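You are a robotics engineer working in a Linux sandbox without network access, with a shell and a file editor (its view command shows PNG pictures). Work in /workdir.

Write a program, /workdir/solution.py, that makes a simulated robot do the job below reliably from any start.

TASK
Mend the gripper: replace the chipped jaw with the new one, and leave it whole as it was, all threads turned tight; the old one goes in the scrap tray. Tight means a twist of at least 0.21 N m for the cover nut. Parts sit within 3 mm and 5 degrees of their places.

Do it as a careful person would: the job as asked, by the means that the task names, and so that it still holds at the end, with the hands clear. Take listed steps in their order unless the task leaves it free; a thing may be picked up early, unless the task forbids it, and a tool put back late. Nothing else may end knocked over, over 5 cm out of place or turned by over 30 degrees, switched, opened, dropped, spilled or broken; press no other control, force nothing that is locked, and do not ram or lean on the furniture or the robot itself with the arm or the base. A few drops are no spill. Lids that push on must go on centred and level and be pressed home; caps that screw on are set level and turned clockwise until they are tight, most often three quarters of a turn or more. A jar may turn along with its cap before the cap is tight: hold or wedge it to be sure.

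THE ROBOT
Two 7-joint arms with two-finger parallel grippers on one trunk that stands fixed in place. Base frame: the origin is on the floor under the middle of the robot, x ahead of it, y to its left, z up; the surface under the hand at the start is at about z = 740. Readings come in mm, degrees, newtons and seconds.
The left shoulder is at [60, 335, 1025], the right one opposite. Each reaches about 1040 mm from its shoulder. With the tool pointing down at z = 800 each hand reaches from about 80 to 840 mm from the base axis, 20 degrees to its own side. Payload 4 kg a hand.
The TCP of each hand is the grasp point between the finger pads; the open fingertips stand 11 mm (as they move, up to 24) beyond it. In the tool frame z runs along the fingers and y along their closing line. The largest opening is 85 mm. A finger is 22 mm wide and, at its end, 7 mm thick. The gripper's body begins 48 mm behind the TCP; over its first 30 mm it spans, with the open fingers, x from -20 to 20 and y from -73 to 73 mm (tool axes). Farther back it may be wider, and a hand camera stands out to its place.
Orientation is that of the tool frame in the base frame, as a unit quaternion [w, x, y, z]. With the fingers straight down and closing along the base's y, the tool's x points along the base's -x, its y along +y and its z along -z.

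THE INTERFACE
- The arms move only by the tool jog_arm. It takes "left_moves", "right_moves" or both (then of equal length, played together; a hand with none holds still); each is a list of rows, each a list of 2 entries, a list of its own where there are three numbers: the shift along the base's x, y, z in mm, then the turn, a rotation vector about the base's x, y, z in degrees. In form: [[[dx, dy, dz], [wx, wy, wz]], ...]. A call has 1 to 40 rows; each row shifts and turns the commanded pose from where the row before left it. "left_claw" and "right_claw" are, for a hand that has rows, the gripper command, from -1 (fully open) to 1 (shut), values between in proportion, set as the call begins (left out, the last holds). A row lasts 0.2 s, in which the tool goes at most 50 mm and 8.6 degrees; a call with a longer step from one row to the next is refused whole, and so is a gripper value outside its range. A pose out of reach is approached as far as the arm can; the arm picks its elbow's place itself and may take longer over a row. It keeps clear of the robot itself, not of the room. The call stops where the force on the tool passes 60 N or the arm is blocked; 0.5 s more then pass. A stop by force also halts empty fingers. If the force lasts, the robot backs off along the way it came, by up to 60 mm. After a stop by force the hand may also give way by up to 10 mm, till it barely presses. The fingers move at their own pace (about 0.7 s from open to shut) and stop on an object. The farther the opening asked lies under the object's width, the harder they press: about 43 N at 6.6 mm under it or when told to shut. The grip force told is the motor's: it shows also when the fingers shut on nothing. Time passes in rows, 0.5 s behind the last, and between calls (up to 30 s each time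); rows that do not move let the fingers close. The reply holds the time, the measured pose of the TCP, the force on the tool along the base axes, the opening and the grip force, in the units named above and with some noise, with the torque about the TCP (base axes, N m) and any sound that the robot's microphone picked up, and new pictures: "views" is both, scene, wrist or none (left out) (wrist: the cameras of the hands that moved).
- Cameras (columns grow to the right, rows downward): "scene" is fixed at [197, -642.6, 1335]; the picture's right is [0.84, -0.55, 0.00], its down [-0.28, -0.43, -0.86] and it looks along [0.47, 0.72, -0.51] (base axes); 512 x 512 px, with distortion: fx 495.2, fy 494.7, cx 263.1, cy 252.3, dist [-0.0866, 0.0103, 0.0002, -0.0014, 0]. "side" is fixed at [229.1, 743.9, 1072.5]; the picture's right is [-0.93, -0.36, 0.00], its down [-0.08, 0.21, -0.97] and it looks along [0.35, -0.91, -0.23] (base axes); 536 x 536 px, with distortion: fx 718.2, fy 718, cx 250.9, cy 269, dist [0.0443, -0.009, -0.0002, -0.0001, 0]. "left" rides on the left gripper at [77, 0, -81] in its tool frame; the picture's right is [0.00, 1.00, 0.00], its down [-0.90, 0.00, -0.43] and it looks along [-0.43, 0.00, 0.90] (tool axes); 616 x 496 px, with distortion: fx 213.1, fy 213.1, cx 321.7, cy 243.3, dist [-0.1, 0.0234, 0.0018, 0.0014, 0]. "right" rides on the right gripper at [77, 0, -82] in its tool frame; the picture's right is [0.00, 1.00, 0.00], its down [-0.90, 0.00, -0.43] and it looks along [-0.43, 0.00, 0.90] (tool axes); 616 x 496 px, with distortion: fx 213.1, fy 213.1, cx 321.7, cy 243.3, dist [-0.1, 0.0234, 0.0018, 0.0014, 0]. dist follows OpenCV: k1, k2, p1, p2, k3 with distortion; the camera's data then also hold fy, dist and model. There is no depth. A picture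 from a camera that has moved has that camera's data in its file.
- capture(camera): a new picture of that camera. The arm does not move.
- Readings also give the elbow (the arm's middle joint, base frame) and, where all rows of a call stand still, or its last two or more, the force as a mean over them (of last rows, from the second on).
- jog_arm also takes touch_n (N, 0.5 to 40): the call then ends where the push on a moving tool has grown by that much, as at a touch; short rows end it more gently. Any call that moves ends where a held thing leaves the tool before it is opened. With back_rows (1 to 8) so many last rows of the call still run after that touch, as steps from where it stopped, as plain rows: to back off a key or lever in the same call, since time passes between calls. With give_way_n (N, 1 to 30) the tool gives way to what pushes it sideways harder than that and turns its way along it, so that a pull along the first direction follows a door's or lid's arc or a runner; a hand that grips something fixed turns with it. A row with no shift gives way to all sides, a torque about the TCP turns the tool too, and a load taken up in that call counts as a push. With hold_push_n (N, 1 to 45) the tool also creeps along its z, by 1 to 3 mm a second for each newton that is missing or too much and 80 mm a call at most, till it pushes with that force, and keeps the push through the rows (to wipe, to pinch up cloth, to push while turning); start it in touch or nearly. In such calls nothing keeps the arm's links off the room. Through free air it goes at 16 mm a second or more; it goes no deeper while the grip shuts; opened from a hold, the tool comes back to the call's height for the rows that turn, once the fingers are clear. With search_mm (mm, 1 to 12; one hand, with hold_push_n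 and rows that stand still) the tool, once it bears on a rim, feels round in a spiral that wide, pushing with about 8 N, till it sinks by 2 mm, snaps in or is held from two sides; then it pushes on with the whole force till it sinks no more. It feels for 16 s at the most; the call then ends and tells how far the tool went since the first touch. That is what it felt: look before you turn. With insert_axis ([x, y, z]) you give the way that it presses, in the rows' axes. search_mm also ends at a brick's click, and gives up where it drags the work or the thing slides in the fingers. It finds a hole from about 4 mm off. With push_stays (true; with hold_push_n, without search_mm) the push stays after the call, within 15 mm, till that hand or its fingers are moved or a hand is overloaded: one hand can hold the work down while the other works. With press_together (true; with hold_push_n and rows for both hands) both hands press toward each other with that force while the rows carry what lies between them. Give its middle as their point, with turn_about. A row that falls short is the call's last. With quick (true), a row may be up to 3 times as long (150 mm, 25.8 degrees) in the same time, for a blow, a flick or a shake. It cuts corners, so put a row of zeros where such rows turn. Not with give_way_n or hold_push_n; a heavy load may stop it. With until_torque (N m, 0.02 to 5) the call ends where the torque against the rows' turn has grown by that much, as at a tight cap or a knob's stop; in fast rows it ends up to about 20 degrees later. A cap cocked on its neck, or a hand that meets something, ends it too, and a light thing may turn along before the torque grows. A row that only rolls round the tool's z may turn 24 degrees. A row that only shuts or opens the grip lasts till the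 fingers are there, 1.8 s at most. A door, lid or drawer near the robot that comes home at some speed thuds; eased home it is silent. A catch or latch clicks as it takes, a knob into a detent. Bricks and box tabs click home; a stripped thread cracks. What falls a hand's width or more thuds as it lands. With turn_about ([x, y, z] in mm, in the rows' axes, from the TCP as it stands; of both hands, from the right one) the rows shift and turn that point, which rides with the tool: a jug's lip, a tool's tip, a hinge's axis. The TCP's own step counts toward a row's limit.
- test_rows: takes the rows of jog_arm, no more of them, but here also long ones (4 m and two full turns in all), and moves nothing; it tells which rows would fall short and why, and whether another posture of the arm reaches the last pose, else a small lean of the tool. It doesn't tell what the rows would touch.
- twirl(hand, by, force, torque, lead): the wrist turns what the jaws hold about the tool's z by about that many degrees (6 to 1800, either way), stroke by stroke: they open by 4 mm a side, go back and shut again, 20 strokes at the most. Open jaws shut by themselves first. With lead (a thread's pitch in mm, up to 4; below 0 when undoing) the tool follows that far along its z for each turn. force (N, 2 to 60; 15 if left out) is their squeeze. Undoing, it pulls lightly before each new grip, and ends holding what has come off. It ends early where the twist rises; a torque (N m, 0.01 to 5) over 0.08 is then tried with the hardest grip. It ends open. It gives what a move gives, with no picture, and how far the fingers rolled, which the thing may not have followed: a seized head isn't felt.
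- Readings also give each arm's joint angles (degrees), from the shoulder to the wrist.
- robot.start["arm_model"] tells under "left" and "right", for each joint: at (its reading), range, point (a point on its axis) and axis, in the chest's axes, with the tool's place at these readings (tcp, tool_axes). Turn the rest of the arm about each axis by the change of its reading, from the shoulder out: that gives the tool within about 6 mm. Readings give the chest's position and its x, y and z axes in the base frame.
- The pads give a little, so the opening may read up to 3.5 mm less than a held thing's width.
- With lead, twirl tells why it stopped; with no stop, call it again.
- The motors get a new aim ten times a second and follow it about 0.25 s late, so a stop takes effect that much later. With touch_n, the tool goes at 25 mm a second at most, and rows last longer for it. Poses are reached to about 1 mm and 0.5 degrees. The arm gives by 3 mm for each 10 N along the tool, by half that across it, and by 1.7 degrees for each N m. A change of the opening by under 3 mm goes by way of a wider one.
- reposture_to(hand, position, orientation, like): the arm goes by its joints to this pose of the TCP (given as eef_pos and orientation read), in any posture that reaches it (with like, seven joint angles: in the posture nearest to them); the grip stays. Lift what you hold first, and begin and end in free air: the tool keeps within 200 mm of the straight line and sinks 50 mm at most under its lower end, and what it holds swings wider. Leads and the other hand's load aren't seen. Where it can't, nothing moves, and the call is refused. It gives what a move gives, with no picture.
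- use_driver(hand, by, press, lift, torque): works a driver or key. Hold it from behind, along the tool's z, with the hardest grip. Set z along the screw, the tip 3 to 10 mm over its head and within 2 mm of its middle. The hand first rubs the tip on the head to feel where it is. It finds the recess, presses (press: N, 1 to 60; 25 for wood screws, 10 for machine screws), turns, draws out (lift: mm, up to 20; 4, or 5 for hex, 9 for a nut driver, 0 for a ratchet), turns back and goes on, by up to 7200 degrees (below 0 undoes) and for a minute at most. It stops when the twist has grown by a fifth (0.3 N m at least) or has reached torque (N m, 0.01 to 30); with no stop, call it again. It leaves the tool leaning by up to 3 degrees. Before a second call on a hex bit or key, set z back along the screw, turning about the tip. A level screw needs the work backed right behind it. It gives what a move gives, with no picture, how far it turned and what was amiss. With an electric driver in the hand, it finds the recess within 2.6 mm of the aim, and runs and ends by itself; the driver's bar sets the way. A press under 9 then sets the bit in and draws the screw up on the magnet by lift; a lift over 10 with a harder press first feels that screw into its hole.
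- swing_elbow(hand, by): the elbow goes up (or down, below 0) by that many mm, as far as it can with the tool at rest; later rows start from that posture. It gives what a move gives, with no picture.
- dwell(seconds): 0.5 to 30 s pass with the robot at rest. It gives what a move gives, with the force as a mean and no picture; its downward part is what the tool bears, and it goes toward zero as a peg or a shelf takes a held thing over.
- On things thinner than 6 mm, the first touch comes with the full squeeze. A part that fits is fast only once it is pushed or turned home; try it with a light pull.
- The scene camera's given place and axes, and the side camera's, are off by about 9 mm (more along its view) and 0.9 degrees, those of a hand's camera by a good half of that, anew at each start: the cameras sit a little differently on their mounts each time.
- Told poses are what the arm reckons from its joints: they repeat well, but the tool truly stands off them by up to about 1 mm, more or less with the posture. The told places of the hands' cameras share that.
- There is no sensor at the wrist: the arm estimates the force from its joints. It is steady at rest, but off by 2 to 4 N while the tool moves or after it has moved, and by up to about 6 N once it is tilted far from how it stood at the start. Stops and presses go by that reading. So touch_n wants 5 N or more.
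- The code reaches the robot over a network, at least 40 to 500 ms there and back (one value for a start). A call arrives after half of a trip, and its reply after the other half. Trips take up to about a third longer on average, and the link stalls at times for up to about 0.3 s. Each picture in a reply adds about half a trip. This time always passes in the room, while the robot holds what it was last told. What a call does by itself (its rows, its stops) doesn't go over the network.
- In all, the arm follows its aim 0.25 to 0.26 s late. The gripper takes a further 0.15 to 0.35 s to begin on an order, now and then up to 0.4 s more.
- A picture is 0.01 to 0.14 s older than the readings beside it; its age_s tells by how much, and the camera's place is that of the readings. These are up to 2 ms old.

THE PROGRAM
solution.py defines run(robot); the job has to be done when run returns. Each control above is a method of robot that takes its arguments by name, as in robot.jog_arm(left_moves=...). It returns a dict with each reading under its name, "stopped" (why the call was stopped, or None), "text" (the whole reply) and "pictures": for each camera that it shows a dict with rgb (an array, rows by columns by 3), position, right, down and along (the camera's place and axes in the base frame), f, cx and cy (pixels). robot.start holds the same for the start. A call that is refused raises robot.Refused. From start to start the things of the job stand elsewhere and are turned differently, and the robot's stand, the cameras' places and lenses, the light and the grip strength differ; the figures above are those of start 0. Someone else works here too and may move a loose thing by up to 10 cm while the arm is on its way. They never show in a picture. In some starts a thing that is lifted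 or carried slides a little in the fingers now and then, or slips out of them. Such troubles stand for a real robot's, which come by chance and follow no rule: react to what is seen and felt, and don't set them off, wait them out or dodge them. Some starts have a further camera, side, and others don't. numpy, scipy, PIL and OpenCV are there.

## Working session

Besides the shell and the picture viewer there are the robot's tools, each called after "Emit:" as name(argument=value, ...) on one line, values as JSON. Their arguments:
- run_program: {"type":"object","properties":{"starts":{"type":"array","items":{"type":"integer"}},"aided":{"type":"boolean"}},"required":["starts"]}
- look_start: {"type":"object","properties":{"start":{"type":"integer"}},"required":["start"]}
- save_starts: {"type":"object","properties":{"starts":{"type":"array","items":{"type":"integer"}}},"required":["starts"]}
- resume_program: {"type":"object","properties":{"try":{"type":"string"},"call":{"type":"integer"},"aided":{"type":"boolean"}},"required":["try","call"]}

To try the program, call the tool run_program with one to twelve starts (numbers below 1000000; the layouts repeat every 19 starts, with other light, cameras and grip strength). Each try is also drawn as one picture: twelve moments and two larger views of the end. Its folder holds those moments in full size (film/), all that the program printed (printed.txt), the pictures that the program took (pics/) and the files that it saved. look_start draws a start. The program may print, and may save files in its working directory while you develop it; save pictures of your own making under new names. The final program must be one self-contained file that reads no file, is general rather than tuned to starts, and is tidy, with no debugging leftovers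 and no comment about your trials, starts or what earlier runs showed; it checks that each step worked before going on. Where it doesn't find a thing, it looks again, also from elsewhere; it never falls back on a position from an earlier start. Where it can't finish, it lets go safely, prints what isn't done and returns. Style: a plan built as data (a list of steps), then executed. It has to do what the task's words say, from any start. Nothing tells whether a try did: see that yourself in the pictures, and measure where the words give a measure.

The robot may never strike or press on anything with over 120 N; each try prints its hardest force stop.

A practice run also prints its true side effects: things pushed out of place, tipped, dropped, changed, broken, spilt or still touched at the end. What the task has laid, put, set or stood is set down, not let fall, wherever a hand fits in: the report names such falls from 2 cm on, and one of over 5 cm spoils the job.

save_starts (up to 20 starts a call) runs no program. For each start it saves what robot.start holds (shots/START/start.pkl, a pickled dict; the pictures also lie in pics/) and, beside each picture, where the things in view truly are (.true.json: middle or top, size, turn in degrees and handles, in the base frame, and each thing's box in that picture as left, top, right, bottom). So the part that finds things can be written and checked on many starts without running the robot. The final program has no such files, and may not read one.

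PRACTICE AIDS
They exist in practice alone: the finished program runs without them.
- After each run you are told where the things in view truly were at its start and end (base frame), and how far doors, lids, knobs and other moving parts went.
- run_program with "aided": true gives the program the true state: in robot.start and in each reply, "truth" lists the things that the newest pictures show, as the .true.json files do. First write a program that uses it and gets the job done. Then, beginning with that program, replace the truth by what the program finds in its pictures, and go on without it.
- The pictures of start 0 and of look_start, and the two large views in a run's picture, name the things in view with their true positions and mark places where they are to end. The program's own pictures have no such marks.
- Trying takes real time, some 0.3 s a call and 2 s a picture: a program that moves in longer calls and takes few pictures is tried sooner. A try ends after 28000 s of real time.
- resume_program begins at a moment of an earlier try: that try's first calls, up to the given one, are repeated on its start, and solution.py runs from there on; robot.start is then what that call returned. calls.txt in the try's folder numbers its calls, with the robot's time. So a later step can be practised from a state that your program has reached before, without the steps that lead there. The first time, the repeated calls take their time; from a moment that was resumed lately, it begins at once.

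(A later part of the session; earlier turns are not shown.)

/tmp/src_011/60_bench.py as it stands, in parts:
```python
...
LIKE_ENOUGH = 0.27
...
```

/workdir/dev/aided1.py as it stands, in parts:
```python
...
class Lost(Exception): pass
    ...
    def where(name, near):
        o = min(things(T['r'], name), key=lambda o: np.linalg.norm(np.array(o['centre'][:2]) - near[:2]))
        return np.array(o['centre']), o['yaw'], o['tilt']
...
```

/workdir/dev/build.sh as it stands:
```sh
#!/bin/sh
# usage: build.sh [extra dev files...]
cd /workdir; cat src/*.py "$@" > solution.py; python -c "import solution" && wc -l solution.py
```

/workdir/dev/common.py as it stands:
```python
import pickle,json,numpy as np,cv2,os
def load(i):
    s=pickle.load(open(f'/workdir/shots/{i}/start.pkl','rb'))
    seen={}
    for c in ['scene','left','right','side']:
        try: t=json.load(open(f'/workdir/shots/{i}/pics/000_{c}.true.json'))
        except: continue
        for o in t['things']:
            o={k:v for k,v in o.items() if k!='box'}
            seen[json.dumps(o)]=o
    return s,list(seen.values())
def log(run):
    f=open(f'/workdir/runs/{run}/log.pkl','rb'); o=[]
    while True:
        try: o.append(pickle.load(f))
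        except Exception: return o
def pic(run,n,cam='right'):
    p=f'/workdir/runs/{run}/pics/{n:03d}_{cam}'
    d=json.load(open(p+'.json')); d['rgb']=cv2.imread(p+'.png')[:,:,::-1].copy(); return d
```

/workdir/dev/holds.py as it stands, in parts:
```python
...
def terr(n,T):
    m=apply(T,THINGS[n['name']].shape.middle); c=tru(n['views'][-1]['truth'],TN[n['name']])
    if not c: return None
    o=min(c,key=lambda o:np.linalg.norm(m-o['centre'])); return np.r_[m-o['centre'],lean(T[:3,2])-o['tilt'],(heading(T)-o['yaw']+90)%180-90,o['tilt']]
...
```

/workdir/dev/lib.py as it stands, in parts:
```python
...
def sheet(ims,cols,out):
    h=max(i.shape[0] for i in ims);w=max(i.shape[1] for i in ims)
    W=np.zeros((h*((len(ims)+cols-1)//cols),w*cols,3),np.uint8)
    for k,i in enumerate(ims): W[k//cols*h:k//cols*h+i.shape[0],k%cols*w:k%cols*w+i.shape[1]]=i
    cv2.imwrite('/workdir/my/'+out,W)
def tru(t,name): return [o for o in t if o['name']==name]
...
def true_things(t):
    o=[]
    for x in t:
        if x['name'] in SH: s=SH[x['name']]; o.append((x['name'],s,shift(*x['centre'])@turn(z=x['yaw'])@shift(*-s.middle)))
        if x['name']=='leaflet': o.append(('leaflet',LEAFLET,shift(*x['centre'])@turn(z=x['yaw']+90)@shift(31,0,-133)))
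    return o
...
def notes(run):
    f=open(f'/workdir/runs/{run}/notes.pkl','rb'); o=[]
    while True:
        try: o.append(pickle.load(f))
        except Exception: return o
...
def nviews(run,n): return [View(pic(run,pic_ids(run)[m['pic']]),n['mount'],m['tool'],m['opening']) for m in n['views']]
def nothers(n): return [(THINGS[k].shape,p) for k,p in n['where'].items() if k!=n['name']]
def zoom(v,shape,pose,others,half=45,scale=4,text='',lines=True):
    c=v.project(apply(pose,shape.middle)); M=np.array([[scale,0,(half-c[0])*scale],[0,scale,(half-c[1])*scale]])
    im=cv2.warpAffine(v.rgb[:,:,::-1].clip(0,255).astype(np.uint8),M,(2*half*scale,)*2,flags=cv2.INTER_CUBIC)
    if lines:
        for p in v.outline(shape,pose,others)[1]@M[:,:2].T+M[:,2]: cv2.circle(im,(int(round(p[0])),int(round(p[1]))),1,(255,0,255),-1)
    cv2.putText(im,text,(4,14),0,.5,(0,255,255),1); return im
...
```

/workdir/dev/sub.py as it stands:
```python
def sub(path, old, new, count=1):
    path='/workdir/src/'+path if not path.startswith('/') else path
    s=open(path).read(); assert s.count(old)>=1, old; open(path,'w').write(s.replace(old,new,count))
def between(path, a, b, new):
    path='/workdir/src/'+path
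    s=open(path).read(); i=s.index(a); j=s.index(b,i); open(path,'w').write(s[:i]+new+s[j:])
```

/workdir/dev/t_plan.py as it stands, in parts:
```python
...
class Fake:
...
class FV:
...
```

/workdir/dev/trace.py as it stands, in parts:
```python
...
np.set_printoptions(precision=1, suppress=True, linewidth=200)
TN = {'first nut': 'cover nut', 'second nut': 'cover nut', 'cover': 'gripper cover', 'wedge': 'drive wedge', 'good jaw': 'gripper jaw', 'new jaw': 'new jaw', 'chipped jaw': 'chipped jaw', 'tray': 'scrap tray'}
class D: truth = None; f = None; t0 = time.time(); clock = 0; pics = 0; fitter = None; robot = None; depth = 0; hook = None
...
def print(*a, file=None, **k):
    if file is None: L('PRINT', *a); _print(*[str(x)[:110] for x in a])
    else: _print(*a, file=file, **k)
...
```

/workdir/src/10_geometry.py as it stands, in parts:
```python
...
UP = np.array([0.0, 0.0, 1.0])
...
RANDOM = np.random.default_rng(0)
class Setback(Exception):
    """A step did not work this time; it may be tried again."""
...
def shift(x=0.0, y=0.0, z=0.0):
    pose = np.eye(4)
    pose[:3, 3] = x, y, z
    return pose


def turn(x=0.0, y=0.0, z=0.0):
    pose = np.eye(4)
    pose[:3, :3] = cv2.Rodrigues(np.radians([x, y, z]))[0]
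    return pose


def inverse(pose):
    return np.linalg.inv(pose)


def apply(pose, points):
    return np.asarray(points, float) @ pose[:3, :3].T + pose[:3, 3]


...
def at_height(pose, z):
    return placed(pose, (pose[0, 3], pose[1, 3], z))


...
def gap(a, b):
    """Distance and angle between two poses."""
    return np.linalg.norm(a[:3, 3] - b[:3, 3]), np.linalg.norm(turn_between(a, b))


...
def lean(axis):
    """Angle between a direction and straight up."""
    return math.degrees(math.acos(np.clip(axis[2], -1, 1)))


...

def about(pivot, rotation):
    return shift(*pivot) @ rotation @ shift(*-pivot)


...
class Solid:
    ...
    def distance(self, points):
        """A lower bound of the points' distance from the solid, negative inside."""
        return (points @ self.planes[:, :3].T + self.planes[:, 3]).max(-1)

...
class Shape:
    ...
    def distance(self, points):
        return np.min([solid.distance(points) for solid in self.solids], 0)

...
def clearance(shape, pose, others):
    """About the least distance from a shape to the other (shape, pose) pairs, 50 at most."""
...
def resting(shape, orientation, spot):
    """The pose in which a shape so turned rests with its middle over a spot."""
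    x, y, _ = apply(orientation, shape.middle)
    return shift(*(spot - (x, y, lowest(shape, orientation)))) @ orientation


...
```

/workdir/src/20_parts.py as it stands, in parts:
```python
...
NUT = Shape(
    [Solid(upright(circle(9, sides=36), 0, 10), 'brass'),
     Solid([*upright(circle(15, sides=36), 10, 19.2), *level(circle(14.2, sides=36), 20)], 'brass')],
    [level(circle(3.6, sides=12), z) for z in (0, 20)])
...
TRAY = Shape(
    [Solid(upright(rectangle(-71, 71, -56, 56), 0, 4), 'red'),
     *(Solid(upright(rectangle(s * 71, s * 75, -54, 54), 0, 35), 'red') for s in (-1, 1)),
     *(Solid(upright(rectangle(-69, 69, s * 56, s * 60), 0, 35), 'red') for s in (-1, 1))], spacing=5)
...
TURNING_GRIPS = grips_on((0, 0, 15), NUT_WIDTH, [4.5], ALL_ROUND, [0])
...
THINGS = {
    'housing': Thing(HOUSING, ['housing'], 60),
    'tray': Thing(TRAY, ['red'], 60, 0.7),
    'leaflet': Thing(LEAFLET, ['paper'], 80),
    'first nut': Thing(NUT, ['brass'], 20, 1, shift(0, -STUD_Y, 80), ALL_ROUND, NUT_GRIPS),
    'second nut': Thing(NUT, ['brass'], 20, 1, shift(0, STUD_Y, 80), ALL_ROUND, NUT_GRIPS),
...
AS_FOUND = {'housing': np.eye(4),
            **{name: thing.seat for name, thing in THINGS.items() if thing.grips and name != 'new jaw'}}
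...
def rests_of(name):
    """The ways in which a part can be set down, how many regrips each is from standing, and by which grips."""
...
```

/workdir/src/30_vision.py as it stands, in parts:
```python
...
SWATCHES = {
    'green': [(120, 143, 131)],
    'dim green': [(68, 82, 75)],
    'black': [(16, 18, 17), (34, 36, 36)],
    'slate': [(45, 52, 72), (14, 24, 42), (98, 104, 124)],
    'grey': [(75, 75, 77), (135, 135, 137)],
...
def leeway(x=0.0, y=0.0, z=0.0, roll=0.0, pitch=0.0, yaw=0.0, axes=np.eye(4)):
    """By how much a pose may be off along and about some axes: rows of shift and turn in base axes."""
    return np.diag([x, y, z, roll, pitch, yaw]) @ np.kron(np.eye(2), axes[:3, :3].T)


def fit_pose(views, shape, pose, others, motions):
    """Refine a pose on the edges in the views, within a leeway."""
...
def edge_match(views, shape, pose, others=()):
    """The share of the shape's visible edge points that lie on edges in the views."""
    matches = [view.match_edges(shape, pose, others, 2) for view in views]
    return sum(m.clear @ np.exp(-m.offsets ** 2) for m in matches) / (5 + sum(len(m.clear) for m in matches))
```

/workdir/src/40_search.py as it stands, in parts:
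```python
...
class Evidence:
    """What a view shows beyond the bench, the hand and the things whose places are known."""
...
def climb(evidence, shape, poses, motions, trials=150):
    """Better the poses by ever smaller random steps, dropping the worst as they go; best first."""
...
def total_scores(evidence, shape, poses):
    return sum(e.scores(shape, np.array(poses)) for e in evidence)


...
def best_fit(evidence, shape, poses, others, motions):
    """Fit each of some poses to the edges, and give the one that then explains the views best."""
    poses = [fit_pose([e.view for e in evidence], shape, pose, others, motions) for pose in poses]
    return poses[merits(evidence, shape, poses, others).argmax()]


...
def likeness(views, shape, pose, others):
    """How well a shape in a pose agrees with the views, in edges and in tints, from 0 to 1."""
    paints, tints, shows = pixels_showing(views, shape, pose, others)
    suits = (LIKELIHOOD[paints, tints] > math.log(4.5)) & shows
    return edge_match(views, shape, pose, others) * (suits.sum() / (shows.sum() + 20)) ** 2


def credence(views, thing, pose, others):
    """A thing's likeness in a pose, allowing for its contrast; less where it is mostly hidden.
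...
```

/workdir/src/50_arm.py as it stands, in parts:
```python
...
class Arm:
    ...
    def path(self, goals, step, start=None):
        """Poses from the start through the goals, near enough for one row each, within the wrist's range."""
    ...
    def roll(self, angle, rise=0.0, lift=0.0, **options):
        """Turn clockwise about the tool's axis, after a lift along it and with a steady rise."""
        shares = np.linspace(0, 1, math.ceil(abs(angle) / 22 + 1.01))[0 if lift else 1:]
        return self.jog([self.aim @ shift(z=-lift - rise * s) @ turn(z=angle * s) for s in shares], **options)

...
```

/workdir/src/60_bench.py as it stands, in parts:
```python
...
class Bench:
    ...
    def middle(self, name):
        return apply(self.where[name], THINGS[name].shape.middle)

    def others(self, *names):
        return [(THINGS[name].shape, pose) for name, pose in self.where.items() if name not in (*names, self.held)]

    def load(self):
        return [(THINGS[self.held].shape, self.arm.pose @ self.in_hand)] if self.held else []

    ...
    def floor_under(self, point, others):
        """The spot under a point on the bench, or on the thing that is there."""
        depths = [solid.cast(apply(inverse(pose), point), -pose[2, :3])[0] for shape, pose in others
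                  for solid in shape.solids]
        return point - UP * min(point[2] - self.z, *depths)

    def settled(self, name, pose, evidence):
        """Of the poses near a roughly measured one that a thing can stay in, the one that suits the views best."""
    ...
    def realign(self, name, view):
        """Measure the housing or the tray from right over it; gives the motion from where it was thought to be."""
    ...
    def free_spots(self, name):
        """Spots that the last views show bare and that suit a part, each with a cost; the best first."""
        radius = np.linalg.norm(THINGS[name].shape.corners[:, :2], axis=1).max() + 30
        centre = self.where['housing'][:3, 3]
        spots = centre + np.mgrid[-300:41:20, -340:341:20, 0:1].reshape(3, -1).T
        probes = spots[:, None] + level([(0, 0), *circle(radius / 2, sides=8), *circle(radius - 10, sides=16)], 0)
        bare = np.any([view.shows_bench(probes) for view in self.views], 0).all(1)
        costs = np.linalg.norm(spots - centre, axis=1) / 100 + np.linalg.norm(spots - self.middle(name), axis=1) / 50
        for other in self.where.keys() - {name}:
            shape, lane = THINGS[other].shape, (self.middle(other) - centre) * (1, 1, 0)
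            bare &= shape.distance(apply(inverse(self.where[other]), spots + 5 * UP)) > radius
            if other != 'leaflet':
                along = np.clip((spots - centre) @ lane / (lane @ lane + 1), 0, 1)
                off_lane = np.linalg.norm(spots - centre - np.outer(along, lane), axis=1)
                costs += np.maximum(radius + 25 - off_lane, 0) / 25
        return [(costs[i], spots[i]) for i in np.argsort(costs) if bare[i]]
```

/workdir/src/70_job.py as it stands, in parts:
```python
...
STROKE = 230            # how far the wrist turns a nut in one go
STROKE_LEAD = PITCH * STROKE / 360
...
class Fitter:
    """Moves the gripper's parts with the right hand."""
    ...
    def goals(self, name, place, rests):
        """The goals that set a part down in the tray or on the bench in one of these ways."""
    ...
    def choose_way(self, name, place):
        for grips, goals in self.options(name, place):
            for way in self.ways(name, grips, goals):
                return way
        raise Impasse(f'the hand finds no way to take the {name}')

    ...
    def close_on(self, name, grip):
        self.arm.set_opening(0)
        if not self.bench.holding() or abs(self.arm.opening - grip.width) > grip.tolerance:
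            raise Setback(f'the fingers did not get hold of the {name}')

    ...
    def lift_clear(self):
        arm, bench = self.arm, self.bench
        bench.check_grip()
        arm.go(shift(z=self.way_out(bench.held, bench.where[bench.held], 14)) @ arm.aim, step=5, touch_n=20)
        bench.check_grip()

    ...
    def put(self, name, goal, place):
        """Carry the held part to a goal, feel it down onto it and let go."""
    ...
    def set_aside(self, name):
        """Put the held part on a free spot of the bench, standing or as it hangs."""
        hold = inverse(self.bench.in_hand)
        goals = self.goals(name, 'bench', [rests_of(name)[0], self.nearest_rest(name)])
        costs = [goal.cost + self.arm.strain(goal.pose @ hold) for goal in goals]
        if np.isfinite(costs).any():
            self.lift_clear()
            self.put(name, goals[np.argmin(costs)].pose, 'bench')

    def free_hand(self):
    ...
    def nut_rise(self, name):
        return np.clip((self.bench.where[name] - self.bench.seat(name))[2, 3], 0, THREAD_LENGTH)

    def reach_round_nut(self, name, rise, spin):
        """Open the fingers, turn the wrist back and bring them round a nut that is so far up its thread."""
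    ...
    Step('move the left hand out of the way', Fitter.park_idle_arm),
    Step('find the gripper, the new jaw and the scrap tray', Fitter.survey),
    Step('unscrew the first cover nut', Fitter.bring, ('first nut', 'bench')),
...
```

```bash
cd /workdir && python - <<'E'
import sys; sys.path.insert(0,'dev')
from sub import *
between('70_job.py',"        for rise in np.arange(self.nut_rise(name), 0.1,","        # Starting from here",'''        for rise in np.arange(self.nut_rise(name), -STROKE_LEAD, -STROKE_LEAD):
            self.reach_round_nut(name, max(rise, 0), STROKE / 2)
            self.close_on(name, TURNING_GRIPS[0])
            if arm.roll(STROKE, rise=-STROKE_LEAD, until_torque=0.35) and rise < STROKE_LEAD:
                break
''')
E
dev/lg.sh 013_start7 370 383; cat dev/t_settle.py; sed -n 1,30p dev/t_plan.py; python - <<'E'
import sys; sys.path.insert(0,'dev')
from lib import *
run='013_start1'
n=[n for n in notes(run) if n['n']==122][0]
V=nviews(run,n)
sheet([zoom(v,NUT,n['pose'],nothers(n),half=30,scale=6,lines=l) for l in (0,1) for v in V],3,'a.png')
print(tru(n['views'][-1]['truth'],'cover nut'))
E
```

```text
[370] likeness 0.59 [88, 89, 90] [610. 115.3 754.3] h-83.1 l61.4
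[370] LOCATED chipped jaw [610. 115.3 754.3] h-83.1 l61.4 ERR [0.3 1.2 0. ] yaw -0.1 tilt 61
[371] WAY chipped jaw tray grip [ 11. -18. 46.] h90.0 l90.0 22 goal [589.4 129.3 756.1] h-143.1 l91.9 [(29, -30), (2, -91)]
[373] likeness 0.49 [91] [609.8 115.3 754.3] h-83.3 l61.2
[378] hold was [-45.9 -11. 18.2] h90.0 l90.0 ERR [ 0.5 0. -0.8] yaw -0.3 tilt 61 w 21.9
[378] likeness 0.30 [92] [610. 115.3 798.4] h-83.3 l61.2
[378] likeness 0.23 [92] [610.1 115.4 794.3] h-83.4 l61.0
[378] likeness 0.24 [92] [610.2 115.4 796.1] h-83.3 l61.0
[378] likeness 0.23 [92] [610.3 115.4 793.1] h-83.4 l60.8
[378] hold now [-45.9 -11. 18.2] h90.0 l90.0 ERR [ 0.5 0. -0.8] yaw -0.3 tilt 61
[381] hold was [-45.9 -11. 18.2] h90.0 l90.0 ERR [ 0.7 -0.2 -0.2] yaw -0.2 tilt 91 w 21.9
[381] likeness 0.47 [93] [589.5 129.7 770.4] h-143.2 l92.0
[381] likeness 0.47 [93] [589.5 129.7 770.4] h-143.2 l92.0
[381] likeness 0.39 [93] [589.7 129.2 771.5] h-143.2 l91.9
[381] likeness 0.37 [93] [589.5 129.5 771.7] h-143.2 l94.0
[381] hold now [-45.9 -11. 18.2] h90.0 l90.0 ERR [ 0.7 -0.2 -0.2] yaw -0.2 tilt 91
[381] likeness 0.06 [93] [612.3 77.3 739.8] h-92.9 l0.0
[381] PRINT Setback: the tray is no longer where it was.
import sys; sys.path.insert(0,'/workdir/dev')
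from t_plan import *
def one(a):
    run,n=a
    f=Fitter(Fake(run)); b=f.bench; b.where=dict(n['where']); b.views=nviews(run,n); k=n['name']
    if run<'012': b.where.pop('leaflet',0)
    ev=[Evidence(v,b.others(k)) for v in b.views]; t=time.time()
    p=b.settled(k,n['pose'],ev); e=terr(n,p); P,M=DEBUG
    good=[m for q,m in zip(P,M) if abs(terr(n,q)[3])<6 and np.abs(terr(n,q)[:3]).max()<5+3*('nut' not in k)]; bad=[(m,round(lean(q[:3,2]))) for q,m in zip(P,M) if abs(terr(n,q)[3])>=6]
    return (round(float(max(good,default=0)/max(bad,default=(1,))[0]),2),k,run,n['n'],'tilt',int(e[5]),'rival',max(bad,default=(0,0))[1],e[:4].round(1).tolist(),round(float(credence(b.views,THINGS[k],p,b.others(k))),2),round(time.time()-t,1))
if __name__=='__main__':
    runs=[os.path.basename(d) for r in sys.argv[1:] for d in sorted(glob.glob(f'/workdir/runs/{r}_*'))]
    A=[(run,n) for run in runs for n in notes(run) if n['kind']=='locate' and n['name']!='tray' and terr(n,n['pose']) is not None and np.abs(terr(n,n['pose'])[:3]).max()<25]
    A=[a for i,a in enumerate(A) if terr(a[1],a[1]['pose'])[5]>2 or lean(a[1]['pose'][:3,2])>2 or i%9==0]
    R=sorted(Pool(2).map(one,A,1)); print(len(R),'mean t',np.mean([r[-1] for r in R]),'cred',np.percentile([r[-2] for r in R],[0,10,50]))
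    for r in R[:25]: print(*r)
import sys,time,collections; sys.path.insert(0,'/workdir/dev')
from holds import *
from multiprocessing import Pool
class Fake:
    class Refused(Exception): pass
    def __init__(s,run): s.start=log(run)[0][4]
    def test_rows(s,**k): return {'text':'ok'}
class FV:
    def shows_bench(s,p): return (p[...,0]>290)&(abs(p[...,1])<600)
RUNS=[os.path.basename(d) for d in sorted(glob.glob('/workdir/runs/011_*'))]
def one(seed):
    rng=np.random.default_rng(seed); run=RUNS[seed%12]
    f=Fitter(Fake(run)); b=f.bench; b.where=dict(notes(run)[0]['where']); b.views=[FV()]
    if 'leaflet' in b.where and b.where['leaflet'][0,3]>780: b.where['leaflet']=b.where['leaflet']@shift(-31)
    else: b.where.pop('leaflet',None)
    name=['first nut','wedge','new jaw'][seed//12%3]; s=THINGS[name].shape
    kinds=sorted({round(lean(u)) for u in s.stances}-{0}); k=rng.choice(kinds)
    u=rng.choice([u for u in s.stances if round(lean(u))==k])
    while True:
        p=resting(s,turn(z=rng.uniform(0,360))@turn(*swing(u,UP)),b.where['housing'][:3,3]+np.r_[rng.normal(size=2)*120,0])
        if clearance(s,p,b.others(name))>0.5 and p[0,3]>300: break
    if s is NUT and k<179:
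        x,y,_=np.cross(UP,p[:3,2])@p[:3,:3]; p=p@turn(z=math.degrees(math.atan2(-x,y)))
    b.where[name]=p; st=[]; t=time.time(); cl=clearance(s,p,b.others(name))
    try:
        while not f.is_at(name,'bench') and len(st)<6:
            g,w=f.choose_way(name,'bench'); st.append(str(round(lean(w.pose[:3,2])))+'r'*int(g.tolerance>4)); b.where[name]=w.pose
    except Setback: st.append('NONE')
    return name,int(k),tuple(st),seed,p[:2,3].round().tolist(),round(cl),round(time.time()-t)
if __name__=='__main__':
[{'name': 'cover nut', 'centre': [483.0, -66.0, 754.0], 'size': [30.0, 29.0, 20.0], 'yaw': 164.0, 'tilt': 90, 'foot_top_z': [734.0, 775.0]}, {'name': 'cover nut', 'centre': [634.0, -100.0, 830.0], 'size': [30.0, 29.0, 20.0], 'yaw': -90.0, 'tilt': 0, 'foot_top_z': [820.0, 840.0]}]
```

```bash
cd /workdir && grep -n -A8 "def tighten" src/70_job.py && ls -la my/a.png
```

```text
314:    def tighten(self, name):
315-        """Run a nut down its thread, stroke by stroke, and twist it tight."""
316-        arm, bench = self.arm, self.bench
317-        bench.held = None
318-        for rise in np.arange(self.nut_rise(name), -STROKE_LEAD, -STROKE_LEAD):
319-            self.reach_round_nut(name, max(rise, 0), STROKE / 2)
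320-            self.close_on(name, TURNING_GRIPS[0])
321-            if arm.roll(STROKE, rise=-STROKE_LEAD, until_torque=0.35) and rise < STROKE_LEAD:
322-                break
-rw-r--r-- 1 agent agent 548505 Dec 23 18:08 my/a.png
```

View /workdir/my/a.png

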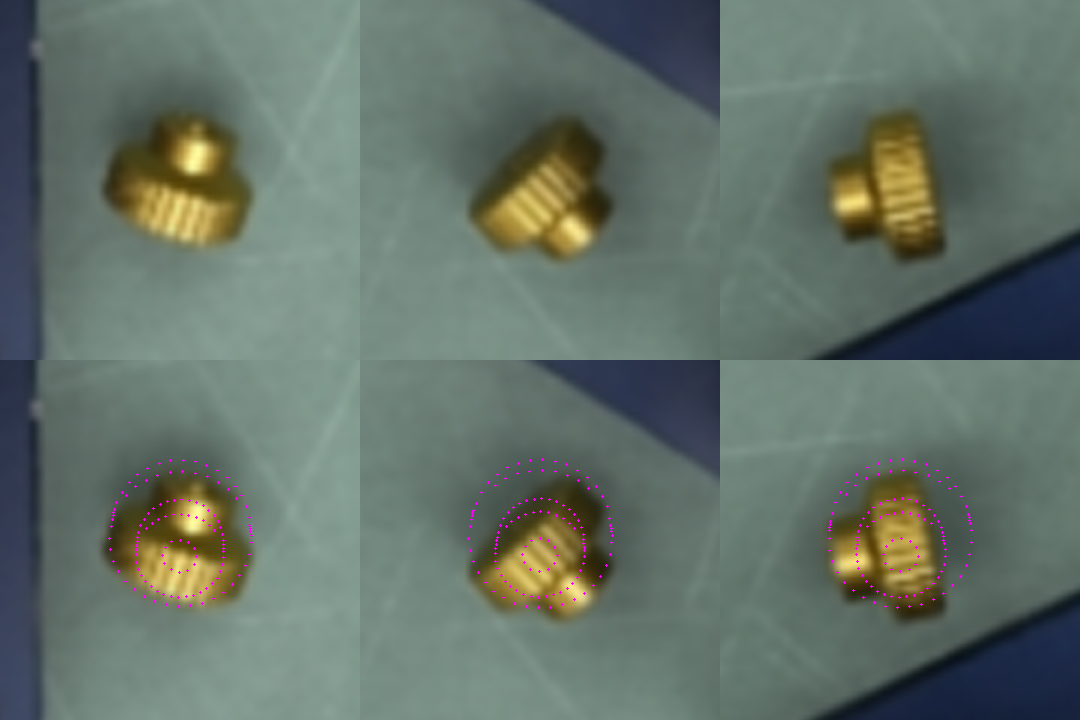

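```bash
cd /workdir && cat > /tmp/x.py <<'E'
import sys; sys.path.insert(0,'/workdir/dev')
from t_plan import *
import lib
run='013_start1'
n=[n for n in notes(run) if n['n']==122][0]
f=Fitter(Fake(run)); b=f.bench; b.where=dict(n['where']); b.views=V=nviews(run,n); k=n['name']
ev=[Evidence(v,b.others(k)) for v in V]; o=b.others(k)
print({a:p[:3,3] for a,p in b.where.items()})
spot=b.floor_under(apply(n['pose'],NUT.middle)+5*UP,o); print('spot',spot)
sl=leeway(2,2,yaw=4); P=[]
for rest in rests_of(k):
    t=[resting(NUT,turn(z=a)@rest.orientation,spot) for a in range(0,360,10)]
    t=climb(ev,NUT,t,3*sl,100)[:2]; p=best_fit(ev,NUT,t,o,sl); P.append(p)
    print(round(lean(p[:3,2])),apply(p,NUT.middle),total_scores(ev,NUT,[p]),edge_match(V,NUT,p,o),likeness(V,NUT,p,o))
col=np.array([c[0] for c in SWATCHES.values()],np.float32)
ims=[zoom(v,NUT,P[1],o,half=30,scale=6) for v in V]
for v,e in zip(V,ev):
    v.rgb=col[v.tints]; ims.append(zoom(v,NUT,P[1],o,half=30,scale=6,lines=0))
for v,e in zip(V,ev):
    v.rgb=np.dstack([e.known*50]*3); ims.append(zoom(v,NUT,P[1],o,half=30,scale=6,lines=0))
sheet(ims,3,'a.png')
E
python /tmp/x.py
```

```text
{'housing': array([590.33, -99.92, 740.31]), 'first nut': array([484.84, -62.88, 760.31]), 'second nut': array([ 634.33, -100.2 ,  820.31]), 'cover': array([590.33, -99.92, 812.31]), 'wedge': array([590.33, -99.92, 774.31]), 'good jaw': array([590.55, -64.92, 792.31]), 'chipped jaw': array([ 590.1 , -134.92,  792.31]), 'leaflet': array([867.81,   0.47, 740.31]), 'tray': array([611.67, 199.23, 740.31]), 'new jaw': array([ 467.89, -181.46,  740.31])}
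spot [484.84 -62.88 740.31]
0 [485.15 -62.47 750.31] [5530.26] 0.4712774278574474 0.3905724493682641
90 [482.09 -65.25 755.25] [5622.05] 0.36924096288041186 0.3241597220624159
59 [483.17 -61.74 753.13] [5937.65] 0.4534071235821369 0.38891102886631224
90 [483.   -63.45 755.25] [4967.03] 0.40598126530328477 0.35884420948121803
59 [482.58 -63.54 753.13] [5331.26] 0.44481943754301906 0.3851927933828915
180 [484.76 -63.07 750.31] [6658.6] 0.4147338515763359 0.37418601068891894
59 [482.99 -61.54 753.13] [5134.89] 0.44217309513291203 0.37841095205380676
90 [483.01 -63.3  755.25] [4869.99] 0.4019578182470906 0.3552486493040574
59 [482.91 -61.68 753.13] [5435.66] 0.4418144525037918 0.3781040263266961
90 [482.22 -61.37 755.25] [4892.78] 0.4232668101469226 0.37393025256417606
```

View /workdir/my/a.png

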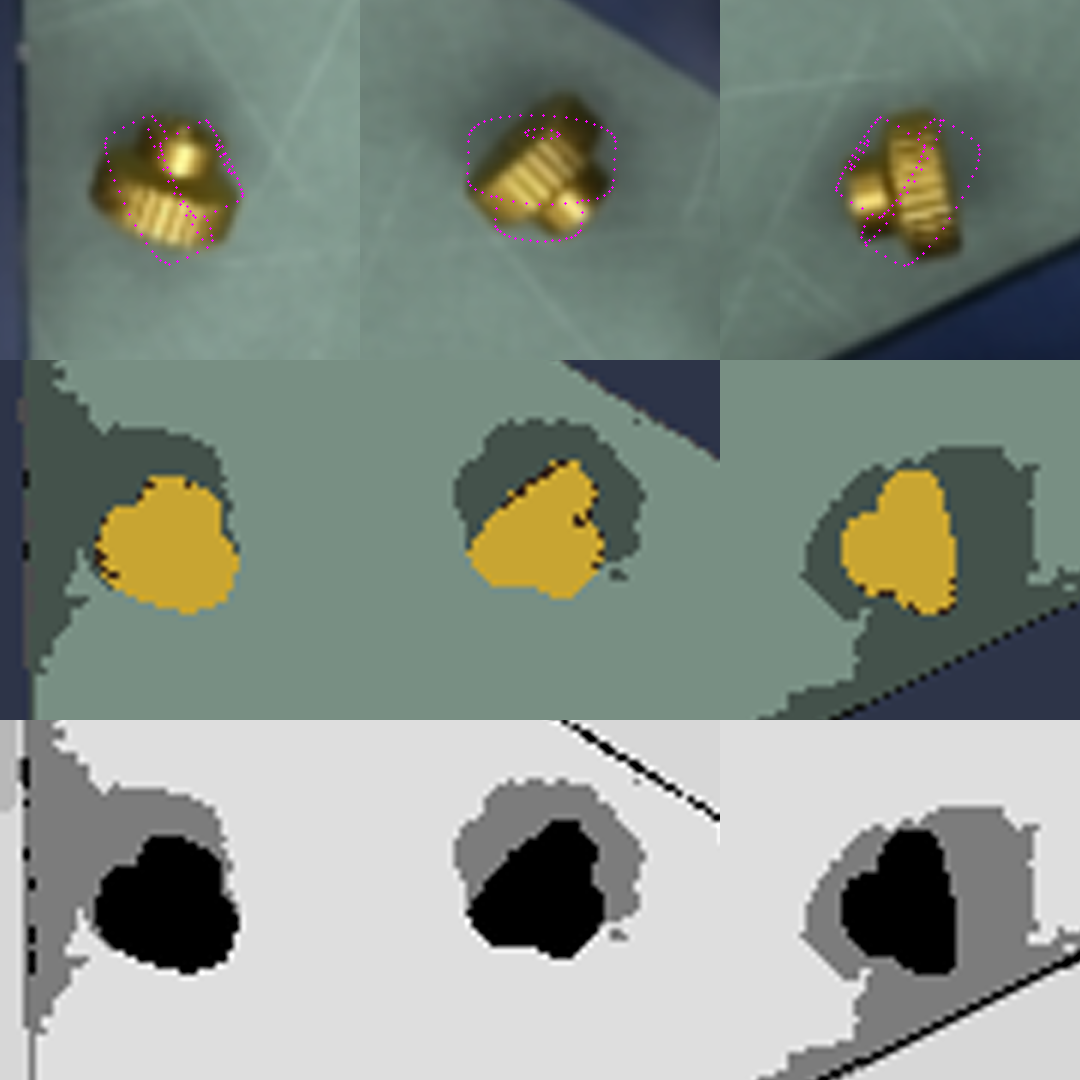

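```bash
cd /workdir && sed -i '/^for rest in/,$d' /tmp/x.py && cat >> /tmp/x.py <<'E'
rest=rests_of(k)[1]; best=[]
for a in range(0,360,15):
    p=resting(NUT,turn(z=a)@rest.orientation,np.array([483,-65,740.3]))
    p=climb(ev,NUT,[p],leeway(3,3),100)[0]
    s=total_scores(ev,NUT,[p])[0]; lib.EDGE_WEIGHT=0; c=total_scores(ev,NUT,[p])[0]; lib.EDGE_WEIGHT=12
    q=fit_pose(V,NUT,p,o,sl); best.append((c,a,p))
    print(a,apply(p,NUT.middle),round(s),round(c),round(edge_match(V,NUT,p,o),2),round(edge_match(V,NUT,q,o),2))
p=max(best)[2]
sheet([zoom(v,NUT,p,o,half=30,scale=6) for v in V],3,'a.png')
E
python /tmp/x.py
```

```text
{'housing': array([590.33, -99.92, 740.31]), 'first nut': array([484.84, -62.88, 760.31]), 'second nut': array([ 634.33, -100.2 ,  820.31]), 'cover': array([590.33, -99.92, 812.31]), 'wedge': array([590.33, -99.92, 774.31]), 'good jaw': array([590.55, -64.92, 792.31]), 'chipped jaw': array([ 590.1 , -134.92,  792.31]), 'leaflet': array([867.81,   0.47, 740.31]), 'tray': array([611.67, 199.23, 740.31]), 'new jaw': array([ 467.89, -181.46,  740.31])}
spot [484.84 -62.88 740.31]
0 [486.95 -67.47 755.24] 5042 4609 0.37 0.39
15 [484.79 -65.09 755.24] 5374 5026 0.38 0.39
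30 [485.39 -65.54 755.24] 5238 5051 0.35 0.4
45 [487.04 -64.05 755.24] 4917 4779 0.38 0.38
60 [483.53 -66.06 755.24] 4936 3909 0.37 0.37
75 [483.67 -65.67 755.24] 5305 4172 0.38 0.38
90 [483.59 -64.56 755.24] 5367 4470 0.37 0.39
105 [482.68 -63.27 755.24] 5221 4869 0.3 0.38
120 [482.54 -62.43 755.24] 5183 4856 0.34 0.36
135 [482.22 -63.25 755.24] 5362 4843 0.38 0.41
150 [482.42 -63.53 755.24] 5389 4938 0.33 0.4
165 [481.58 -63.28 755.24] 5131 4591 0.41 0.45
180 [483.82 -66.12 755.24] 4952 4340 0.4 0.4
195 [483.23 -65.24 755.24] 5173 4515 0.37 0.41
210 [481.91 -65.22 755.24] 5718 4870 0.36 0.37
225 [482.14 -65.91 755.24] 5513 4885 0.34 0.34
240 [483.26 -66.9  755.24] 6027 5133 0.38 0.63
255 [483.5  -66.15 755.24] 6606 5436 0.64 0.67
270 [484.21 -66.23 755.24] 5953 5187 0.35 0.6
285 [486.2  -67.13 755.24] 5460 4773 0.34 0.36
300 [485.92 -66.79 755.24] 5204 4392 0.39 0.4
315 [485.76 -66.03 755.24] 5087 4488 0.41 0.43
330 [486.38 -66.61 755.24] 5228 4634 0.34 0.4
345 [483.85 -65.78 755.24] 4867 4546 0.31 0.43
```

```bash
cd /workdir && cat > dev/t_settle.py <<'E'
import sys; sys.path.insert(0,'/workdir/dev')
from t_plan import *
def one(a):
    run,n,seed=a; rng=np.random.default_rng(seed+n['n'])
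    f=Fitter(Fake(run)); b=f.bench; b.where=dict(n['where']); b.views=nviews(run,n); k=n['name']
    if run<'012': b.where.pop('leaflet',0)
    ev=[Evidence(v,b.others(k)) for v in b.views]; t=time.time(); p=n['pose']
    if clearance(THINGS[k].shape,p,b.others(k))>5: p=shift(*rng.normal(size=2)*2.5)@p
    p=b.settled(k,p,ev); e=terr(n,p)
    return (round(float(credence(b.views,THINGS[k],p,b.others(k))),2),k,run,n['n'],'tilt',int(e[5]),e[:4].round(1).tolist(),round(time.time()-t,1))
if __name__=='__main__':
    runs=[os.path.basename(d) for r in sys.argv[1:] for d in sorted(glob.glob(f'/workdir/runs/{r}_*'))]
    A=[(run,n) for run in runs for n in notes(run) if n['kind']=='locate' and n['name']!='tray' and terr(n,n['pose']) is not None and np.abs(terr(n,n['pose'])[:3]).max()<25]
    A=[(*a,s) for a in A if terr(a[1],a[1]['pose'])[5]>2 for s in (0,1)]
    R=sorted(Pool(2).map(one,A,1)); print(len(R),'mean t',np.mean([r[-1] for r in R]),'cred',np.percentile([r[0] for r in R],[0,10,50]))
    for r in R:
        if r[0]<.42 or abs(r[6][3])>6: print(*r)
E
time python dev/t_settle.py 011 012 013
python - <<'E'
import sys; sys.path.insert(0,'dev')
from sub import *
between('60_bench.py',"                turned = [resting(shape, turn(z=angle)","        poses, weights = zip",'''                strewn = [resting(shape, turn(z=angle) @ rest.orientation, RANDOM.normal(spot, (2.5, 2.5, 0)))
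                          for angle in range(0, 360, 2)]
                climbed = climb(evidence, shape, strewn, 3 * sliding)[:3]
                choices.append((best_fit(evidence, shape, climbed, others, sliding), 1))
''')
E
time python dev/t_settle.py 011 012 013
```

```text
130 mean t 2.5115384615384615 cred [0.37 0.5  0.62]
0.37 second nut 012_start7 186 tilt 180 [0.9, 0.6, -0.2, 0.0] 3.3
0.37 second nut 012_start7 186 tilt 180 [0.9, 0.6, -0.2, 0.0] 3.4
0.38 second nut 013_start7 210 tilt 90 [1.4, 1.3, -0.3, 0.0] 3.1
0.38 second nut 013_start7 210 tilt 90 [1.4, 1.3, -0.3, 0.0] 3.2
130 mean t 3.6830769230769227 cred [0.36 0.5  0.62]
0.36 second nut 012_start7 186 tilt 180 [0.9, 0.6, -0.2, -0.0] 4.9
0.37 second nut 012_start7 186 tilt 180 [0.9, 0.6, -0.2, -0.0] 4.9
0.38 second nut 013_start7 210 tilt 90 [1.4, 1.3, -0.3, 0.0] 5.6
0.38 second nut 013_start7 210 tilt 90 [1.4, 1.3, -0.3, 0.0] 5.8
real	3m40.125s
user	6m51.631s
sys	0m8.781s

real	4m56.848s
user	9m18.255s
sys	0m8.728s
```

```bash
cd /workdir && python - <<'E'
import sys; sys.path.insert(0,'dev')
from sub import *
between('60_bench.py',"        pose = before\n        if name == 'tray':","        if likeness([view], shape, pose, others) < LIKE_ENOUGH / 2:",'''        evidence, guesses = [Evidence(view, others)], [before]
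        if name == 'tray':
            guesses.append(climb(evidence, shape, guesses, leeway(50, 50, yaw=15), 400)[0])
        pose = best_fit(evidence, shape, guesses, others, leeway(3, 3, yaw=2))
''')
E
cat > /tmp/y.py <<'E'
import sys; sys.path.insert(0,'/workdir/dev')
from t_plan import *
run='013_start1'
n=[n for n in notes(run) if n['n']==122][0]
f=Fitter(Fake(run)); b=f.bench; b.where=dict(n['where']); b.views=V=nviews(run,n); k=n['name']
ev=[Evidence(v,b.others(k)) for v in V]
print([round(lean(b.settled(k,n['pose'],ev)[:3,2])) for i in range(6)])
rng=np.random.default_rng(1)
for d in sorted(glob.glob('/workdir/runs/01[123]_*')):
    run=os.path.basename(d); N=notes(run)
    for n in N:
        if (n['kind']=='realign' and n['name']=='tray') or (run=='013_start7' and n['n']==381):
            v=nviews(run,n)[0]; o=[]
            for off in (0,40,90):
                f=Fitter(Fake(run)); b=f.bench; b.where=dict(n['where']); b.held=n['held']; b.in_hand=n['in_hand']
                if run<'012': b.where.pop('leaflet',0)
                b.load=lambda:[(THINGS[n['held']].shape,n['views'][0]['tool']@n['in_hand'])]
                a=rng.uniform(0,6.3); T=b.where['tray']; b.where['tray']=shift(off*np.cos(a),off*np.sin(a))@T@turn(z=off/9)
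                try: b.realign('tray',v); o.append(np.round(gap(b.where['tray'],T),1).tolist()+[round(float(likeness([v],TRAY,b.where['tray'],b.others('tray')+b.load())),2)])
                except Setback: o.append('setback')
            print(run,n['n'],o)
E
python /tmp/y.py
```

```text
[90, 90, 90, 90, 90, 90]
011_start0 259 [[0.0, 0.0, 0.36], [0.0, 0.0, 0.36], [0.0, 0.0, 0.36]]
011_start10 260 [[0.0, 0.1, 0.32], [0.1, 0.1, 0.32], [0.1, 0.1, 0.32]]
011_start11 278 [[0.2, 0.0, 0.34], [0.5, 0.7, 0.29], [0.6, 1.0, 0.29]]
011_start13 254 [[0.0, 0.0, 0.3], [0.6, 0.5, 0.29], [0.0, 0.0, 0.3]]
011_start14 254 [[0.8, 1.5, 0.35], 'setback', 'setback']
011_start15 254 [[0.0, 0.0, 0.34], [1.1, 1.6, 0.29], [0.1, 0.2, 0.34]]
011_start16 308 [[1.9, 2.3, 0.29], [0.1, 0.0, 0.28], [0.1, 0.0, 0.27]]
011_start2 285 [[0.2, 0.2, 0.28], [1.4, 1.3, 0.34], [0.6, 0.2, 0.28]]
011_start3 254 [[0.4, 0.1, 0.3], [0.6, 1.0, 0.32], [0.6, 0.4, 0.28]]
011_start6 402 [[0.3, 0.2, 0.36], [0.2, 0.2, 0.36], [0.2, 0.1, 0.36]]
011_start9 248 [[0.0, 0.1, 0.3], [0.2, 0.2, 0.3], [0.1, 0.3, 0.31]]
012_start5 314 [[0.3, 0.5, 0.27], [0.3, 0.6, 0.27], [0.3, 0.6, 0.27]]
012_start7 352 [[0.4, 0.2, 0.27], [1.0, 0.4, 0.27], [1.8, 3.7, 0.19]]
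013_start7 381 [[0.7, 0.0, 0.31], 'setback', 'setback']
013_start7 428 [[0.0, 0.0, 0.45], [3.2, 0.8, 0.25], [2.3, 1.3, 0.25]]
013_start8 317 [[0.2, 0.1, 0.22], [1.9, 0.6, 0.22], [0.3, 0.5, 0.21]]
```

```bash
cd /workdir && python - <<'E'
import sys; sys.path.insert(0,'dev')
from sub import *
between('60_bench.py',"        for other in self.where.keys() - {name}:","        return [(costs[i], spots[i])",'''        for other in self.where.keys() - {name}:
            bare &= THINGS[other].shape.distance(apply(inverse(self.where[other]), spots + 5 * UP)) > radius
            if other != 'leaflet':
                # Neither thing should have to be carried over the other on its way to the gripper.
                mine, its = spots - centre, (self.middle(other) - centre) * (1, 1, 0)
                costs += np.maximum(radius + 25 - np.minimum(off_lane(mine, its), off_lane(its, mine)), 0) / 25
''')
sub('10_geometry.py','''def about(pivot, rotation):''','''def off_lane(points, ends):
    """The distance of points from the straight lanes between the origin and some ends."""
    along = (points * ends).sum(-1, keepdims=True) / ((ends * ends).sum(-1, keepdims=True) + 1)
    return np.linalg.norm(points - along.clip(0, 1) * ends, axis=-1)


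def about(pivot, rotation):''')
sub('70_job.py','''        if np.isfinite(costs).any():
            self.lift_clear()
            self.put(name, goals[np.argmin(costs)].pose, 'bench')
''','''        if not np.isfinite(costs).any():
            raise Setback(f'there is no free spot for the {name}')
        self.lift_clear()
        self.put(name, goals[np.argmin(costs)].pose, 'bench')
''')
E
cat > dev/t_park.py <<'E'
import sys; sys.path.insert(0,'/workdir/dev')
from t_plan import *
def one(i):
    s,T=load(i); f=Fitter(Fake('011_start0')); b=f.bench; b.views=[FV()]
    c=tru(T,'gripper cover')[0]['centre']; U=shift(c[0],c[1],740)@turn(z=-90)
    b.where={k:U@p for k,p in AS_FOUND.items()}
    for k,s,p in true_things(T):
        if k in('new jaw','leaflet','scrap tray'): b.where[k.replace('scrap ','')]=at_height(p,740)
    o=[i,c[:2],'jaw',b.where['new jaw'][:2,3].round().tolist() if 'new jaw' in b.where else None]
    for k in('first nut','second nut','cover','wedge'):
        g,w=f.choose_way(k,'bench'); b.where[k]=w.pose; o.append((w.pose-U)[:2,3].round().tolist())
    return o
if __name__=='__main__':
    for o in Pool(2).map(one,range(19)): print(*o)
E
python dev/t_park.py
```

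```text
0 [590.0, -100.0] jaw [728.0, -86.0] [-140.0, 0.0] [-140.0, -80.0] [40.0, -220.0] [-140.0, 80.0]
1 [590.0, -100.0] jaw [468.0, -182.0] [-140.0, 0.0] [-140.0, 80.0] [40.0, -220.0] [-60.0, -160.0]
2 [590.0, -100.0] jaw [727.0, -76.0] [-140.0, 0.0] [-140.0, -80.0] [40.0, -220.0] [-140.0, 80.0]
3 [590.0, -50.0] jaw [621.0, -222.0] [-140.0, 0.0] [-140.0, -80.0] [-160.0, 160.0] [-80.0, -160.0]
4 [590.0, -50.0] jaw [550.0, -406.0] [-140.0, 0.0] [-140.0, -80.0] [-160.0, 160.0] [-100.0, -140.0]
5 [690.0, -200.0] jaw [585.0, -99.0] [-140.0, 0.0] [40.0, -140.0] [-160.0, -160.0] [-40.0, -160.0]
6 [640.0, -50.0] jaw [535.0, -290.0] [-140.0, 0.0] [-140.0, -80.0] [40.0, -220.0] [-140.0, 80.0]
7 [590.0, -200.0] jaw [379.0, -314.0] [-140.0, 20.0] [40.0, -140.0] [-160.0, 160.0] [-100.0, -140.0]
8 [590.0, -50.0] jaw [410.0, -67.0] [-140.0, 60.0] [-140.0, -80.0] [40.0, -220.0] [-100.0, 140.0]
9 [590.0, -150.0] jaw [625.0, -392.0] [-140.0, 0.0] [-140.0, 80.0] [-120.0, -200.0] [-80.0, 160.0]
10 [590.0, -100.0] jaw [595.0, -343.0] [-140.0, 0.0] [-140.0, -80.0] [-160.0, 160.0] [-80.0, -160.0]
11 [640.0, -200.0] jaw [577.0, -412.0] [-140.0, 0.0] [40.0, -140.0] [-160.0, 160.0] [-140.0, -80.0]
12 [590.0, -100.0] jaw [725.0, -26.0] [-140.0, 0.0] [-140.0, -80.0] [40.0, -220.0] [-140.0, 80.0]
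13 [590.0, -50.0] jaw [489.0, -208.0] [-140.0, 0.0] [-140.0, -80.0] [-160.0, 160.0] [40.0, -160.0]
14 [590.0, -200.0] jaw [626.0, -405.0] [-140.0, 0.0] [-140.0, -80.0] [-160.0, 160.0] [-60.0, -160.0]
15 [640.0, -50.0] jaw [643.0, -282.0] [-140.0, 0.0] [-140.0, -80.0] [-160.0, 160.0] [-80.0, -160.0]
16 [590.0, -50.0] jaw [533.0, -239.0] [-140.0, 0.0] [-140.0, -80.0] [-160.0, 160.0] [40.0, -160.0]
17 [590.0, -50.0] jaw [546.0, 93.0] [-140.0, 0.0] [-140.0, -80.0] [-20.0, -220.0] [-140.0, 80.0]
18 [590.0, -100.0] jaw [426.0, -308.0] [-140.0, 0.0] [-140.0, 80.0] [40.0, -220.0] [-140.0, -80.0]
```

```bash
cd /workdir && python - <<'E'
import sys; sys.path.insert(0,'dev')
from sub import *
between('60_bench.py',"            if other != 'leaflet':\n                # Neither","        return [(costs[i], spots[i])",'''            mine, its = spots - centre, (self.middle(other) - centre) * (1, 1, 0)
            if other != 'leaflet' and np.linalg.norm(its) > 60:
                # Neither thing should have to be carried over the other on its way to the gripper.
                costs += np.maximum(radius + 25 - np.minimum(off_lane(mine, its), off_lane(its, mine)), 0) / 25
''')
E
python dev/t_park.py && dev/build.sh dev/trace.py
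```

```text
0 [590.0, -100.0] jaw [728.0, -86.0] [-140.0, 0.0] [20.0, -160.0] [-160.0, 160.0] [-120.0, -120.0]
1 [590.0, -100.0] jaw [468.0, -182.0] [-140.0, 0.0] [20.0, -160.0] [-160.0, 160.0] [-60.0, -160.0]
2 [590.0, -100.0] jaw [727.0, -76.0] [-140.0, 0.0] [20.0, -160.0] [-160.0, 160.0] [-120.0, -120.0]
3 [590.0, -50.0] jaw [621.0, -222.0] [-140.0, 0.0] [-60.0, 160.0] [-160.0, -160.0] [-140.0, 100.0]
4 [590.0, -50.0] jaw [550.0, -406.0] [-140.0, 0.0] [40.0, -160.0] [-160.0, 160.0] [-120.0, -120.0]
5 [690.0, -200.0] jaw [585.0, -99.0] [-140.0, 0.0] [20.0, -140.0] [-160.0, -160.0] [-20.0, 160.0]
6 [640.0, -50.0] jaw [535.0, -290.0] [-140.0, 0.0] [20.0, -160.0] [-160.0, 160.0] [-140.0, -100.0]
7 [590.0, -200.0] jaw [379.0, -314.0] [-140.0, 20.0] [20.0, -140.0] [-160.0, 160.0] [-100.0, -140.0]
8 [590.0, -50.0] jaw [410.0, -67.0] [-140.0, 60.0] [20.0, -160.0] [-140.0, -180.0] [-100.0, 140.0]
9 [590.0, -150.0] jaw [625.0, -392.0] [-140.0, 0.0] [-60.0, -140.0] [-160.0, 160.0] [-140.0, -100.0]
10 [590.0, -100.0] jaw [595.0, -343.0] [-140.0, 0.0] [-60.0, 160.0] [-140.0, -180.0] [-140.0, 100.0]
11 [640.0, -200.0] jaw [577.0, -412.0] [-140.0, 0.0] [40.0, -140.0] [-160.0, 160.0] [-120.0, -120.0]
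12 [590.0, -100.0] jaw [725.0, -26.0] [-140.0, 0.0] [20.0, -160.0] [-160.0, 160.0] [-120.0, -120.0]
13 [590.0, -50.0] jaw [489.0, -208.0] [-140.0, 0.0] [20.0, -160.0] [-160.0, 160.0] [-140.0, -80.0]
14 [590.0, -200.0] jaw [626.0, -405.0] [-140.0, 0.0] [-40.0, -140.0] [-160.0, 160.0] [-140.0, -80.0]
15 [640.0, -50.0] jaw [643.0, -282.0] [-140.0, 0.0] [-60.0, 160.0] [-160.0, -160.0] [-140.0, 100.0]
16 [590.0, -50.0] jaw [533.0, -239.0] [-140.0, 0.0] [40.0, -160.0] [-160.0, 160.0] [-120.0, -120.0]
17 [590.0, -50.0] jaw [546.0, 93.0] [-140.0, 0.0] [20.0, -160.0] [-160.0, -160.0] [-140.0, 100.0]
18 [590.0, -100.0] jaw [426.0, -308.0] [-140.0, 0.0] [20.0, -160.0] [-160.0, 160.0] [-140.0, -80.0]
1689 solution.py
```

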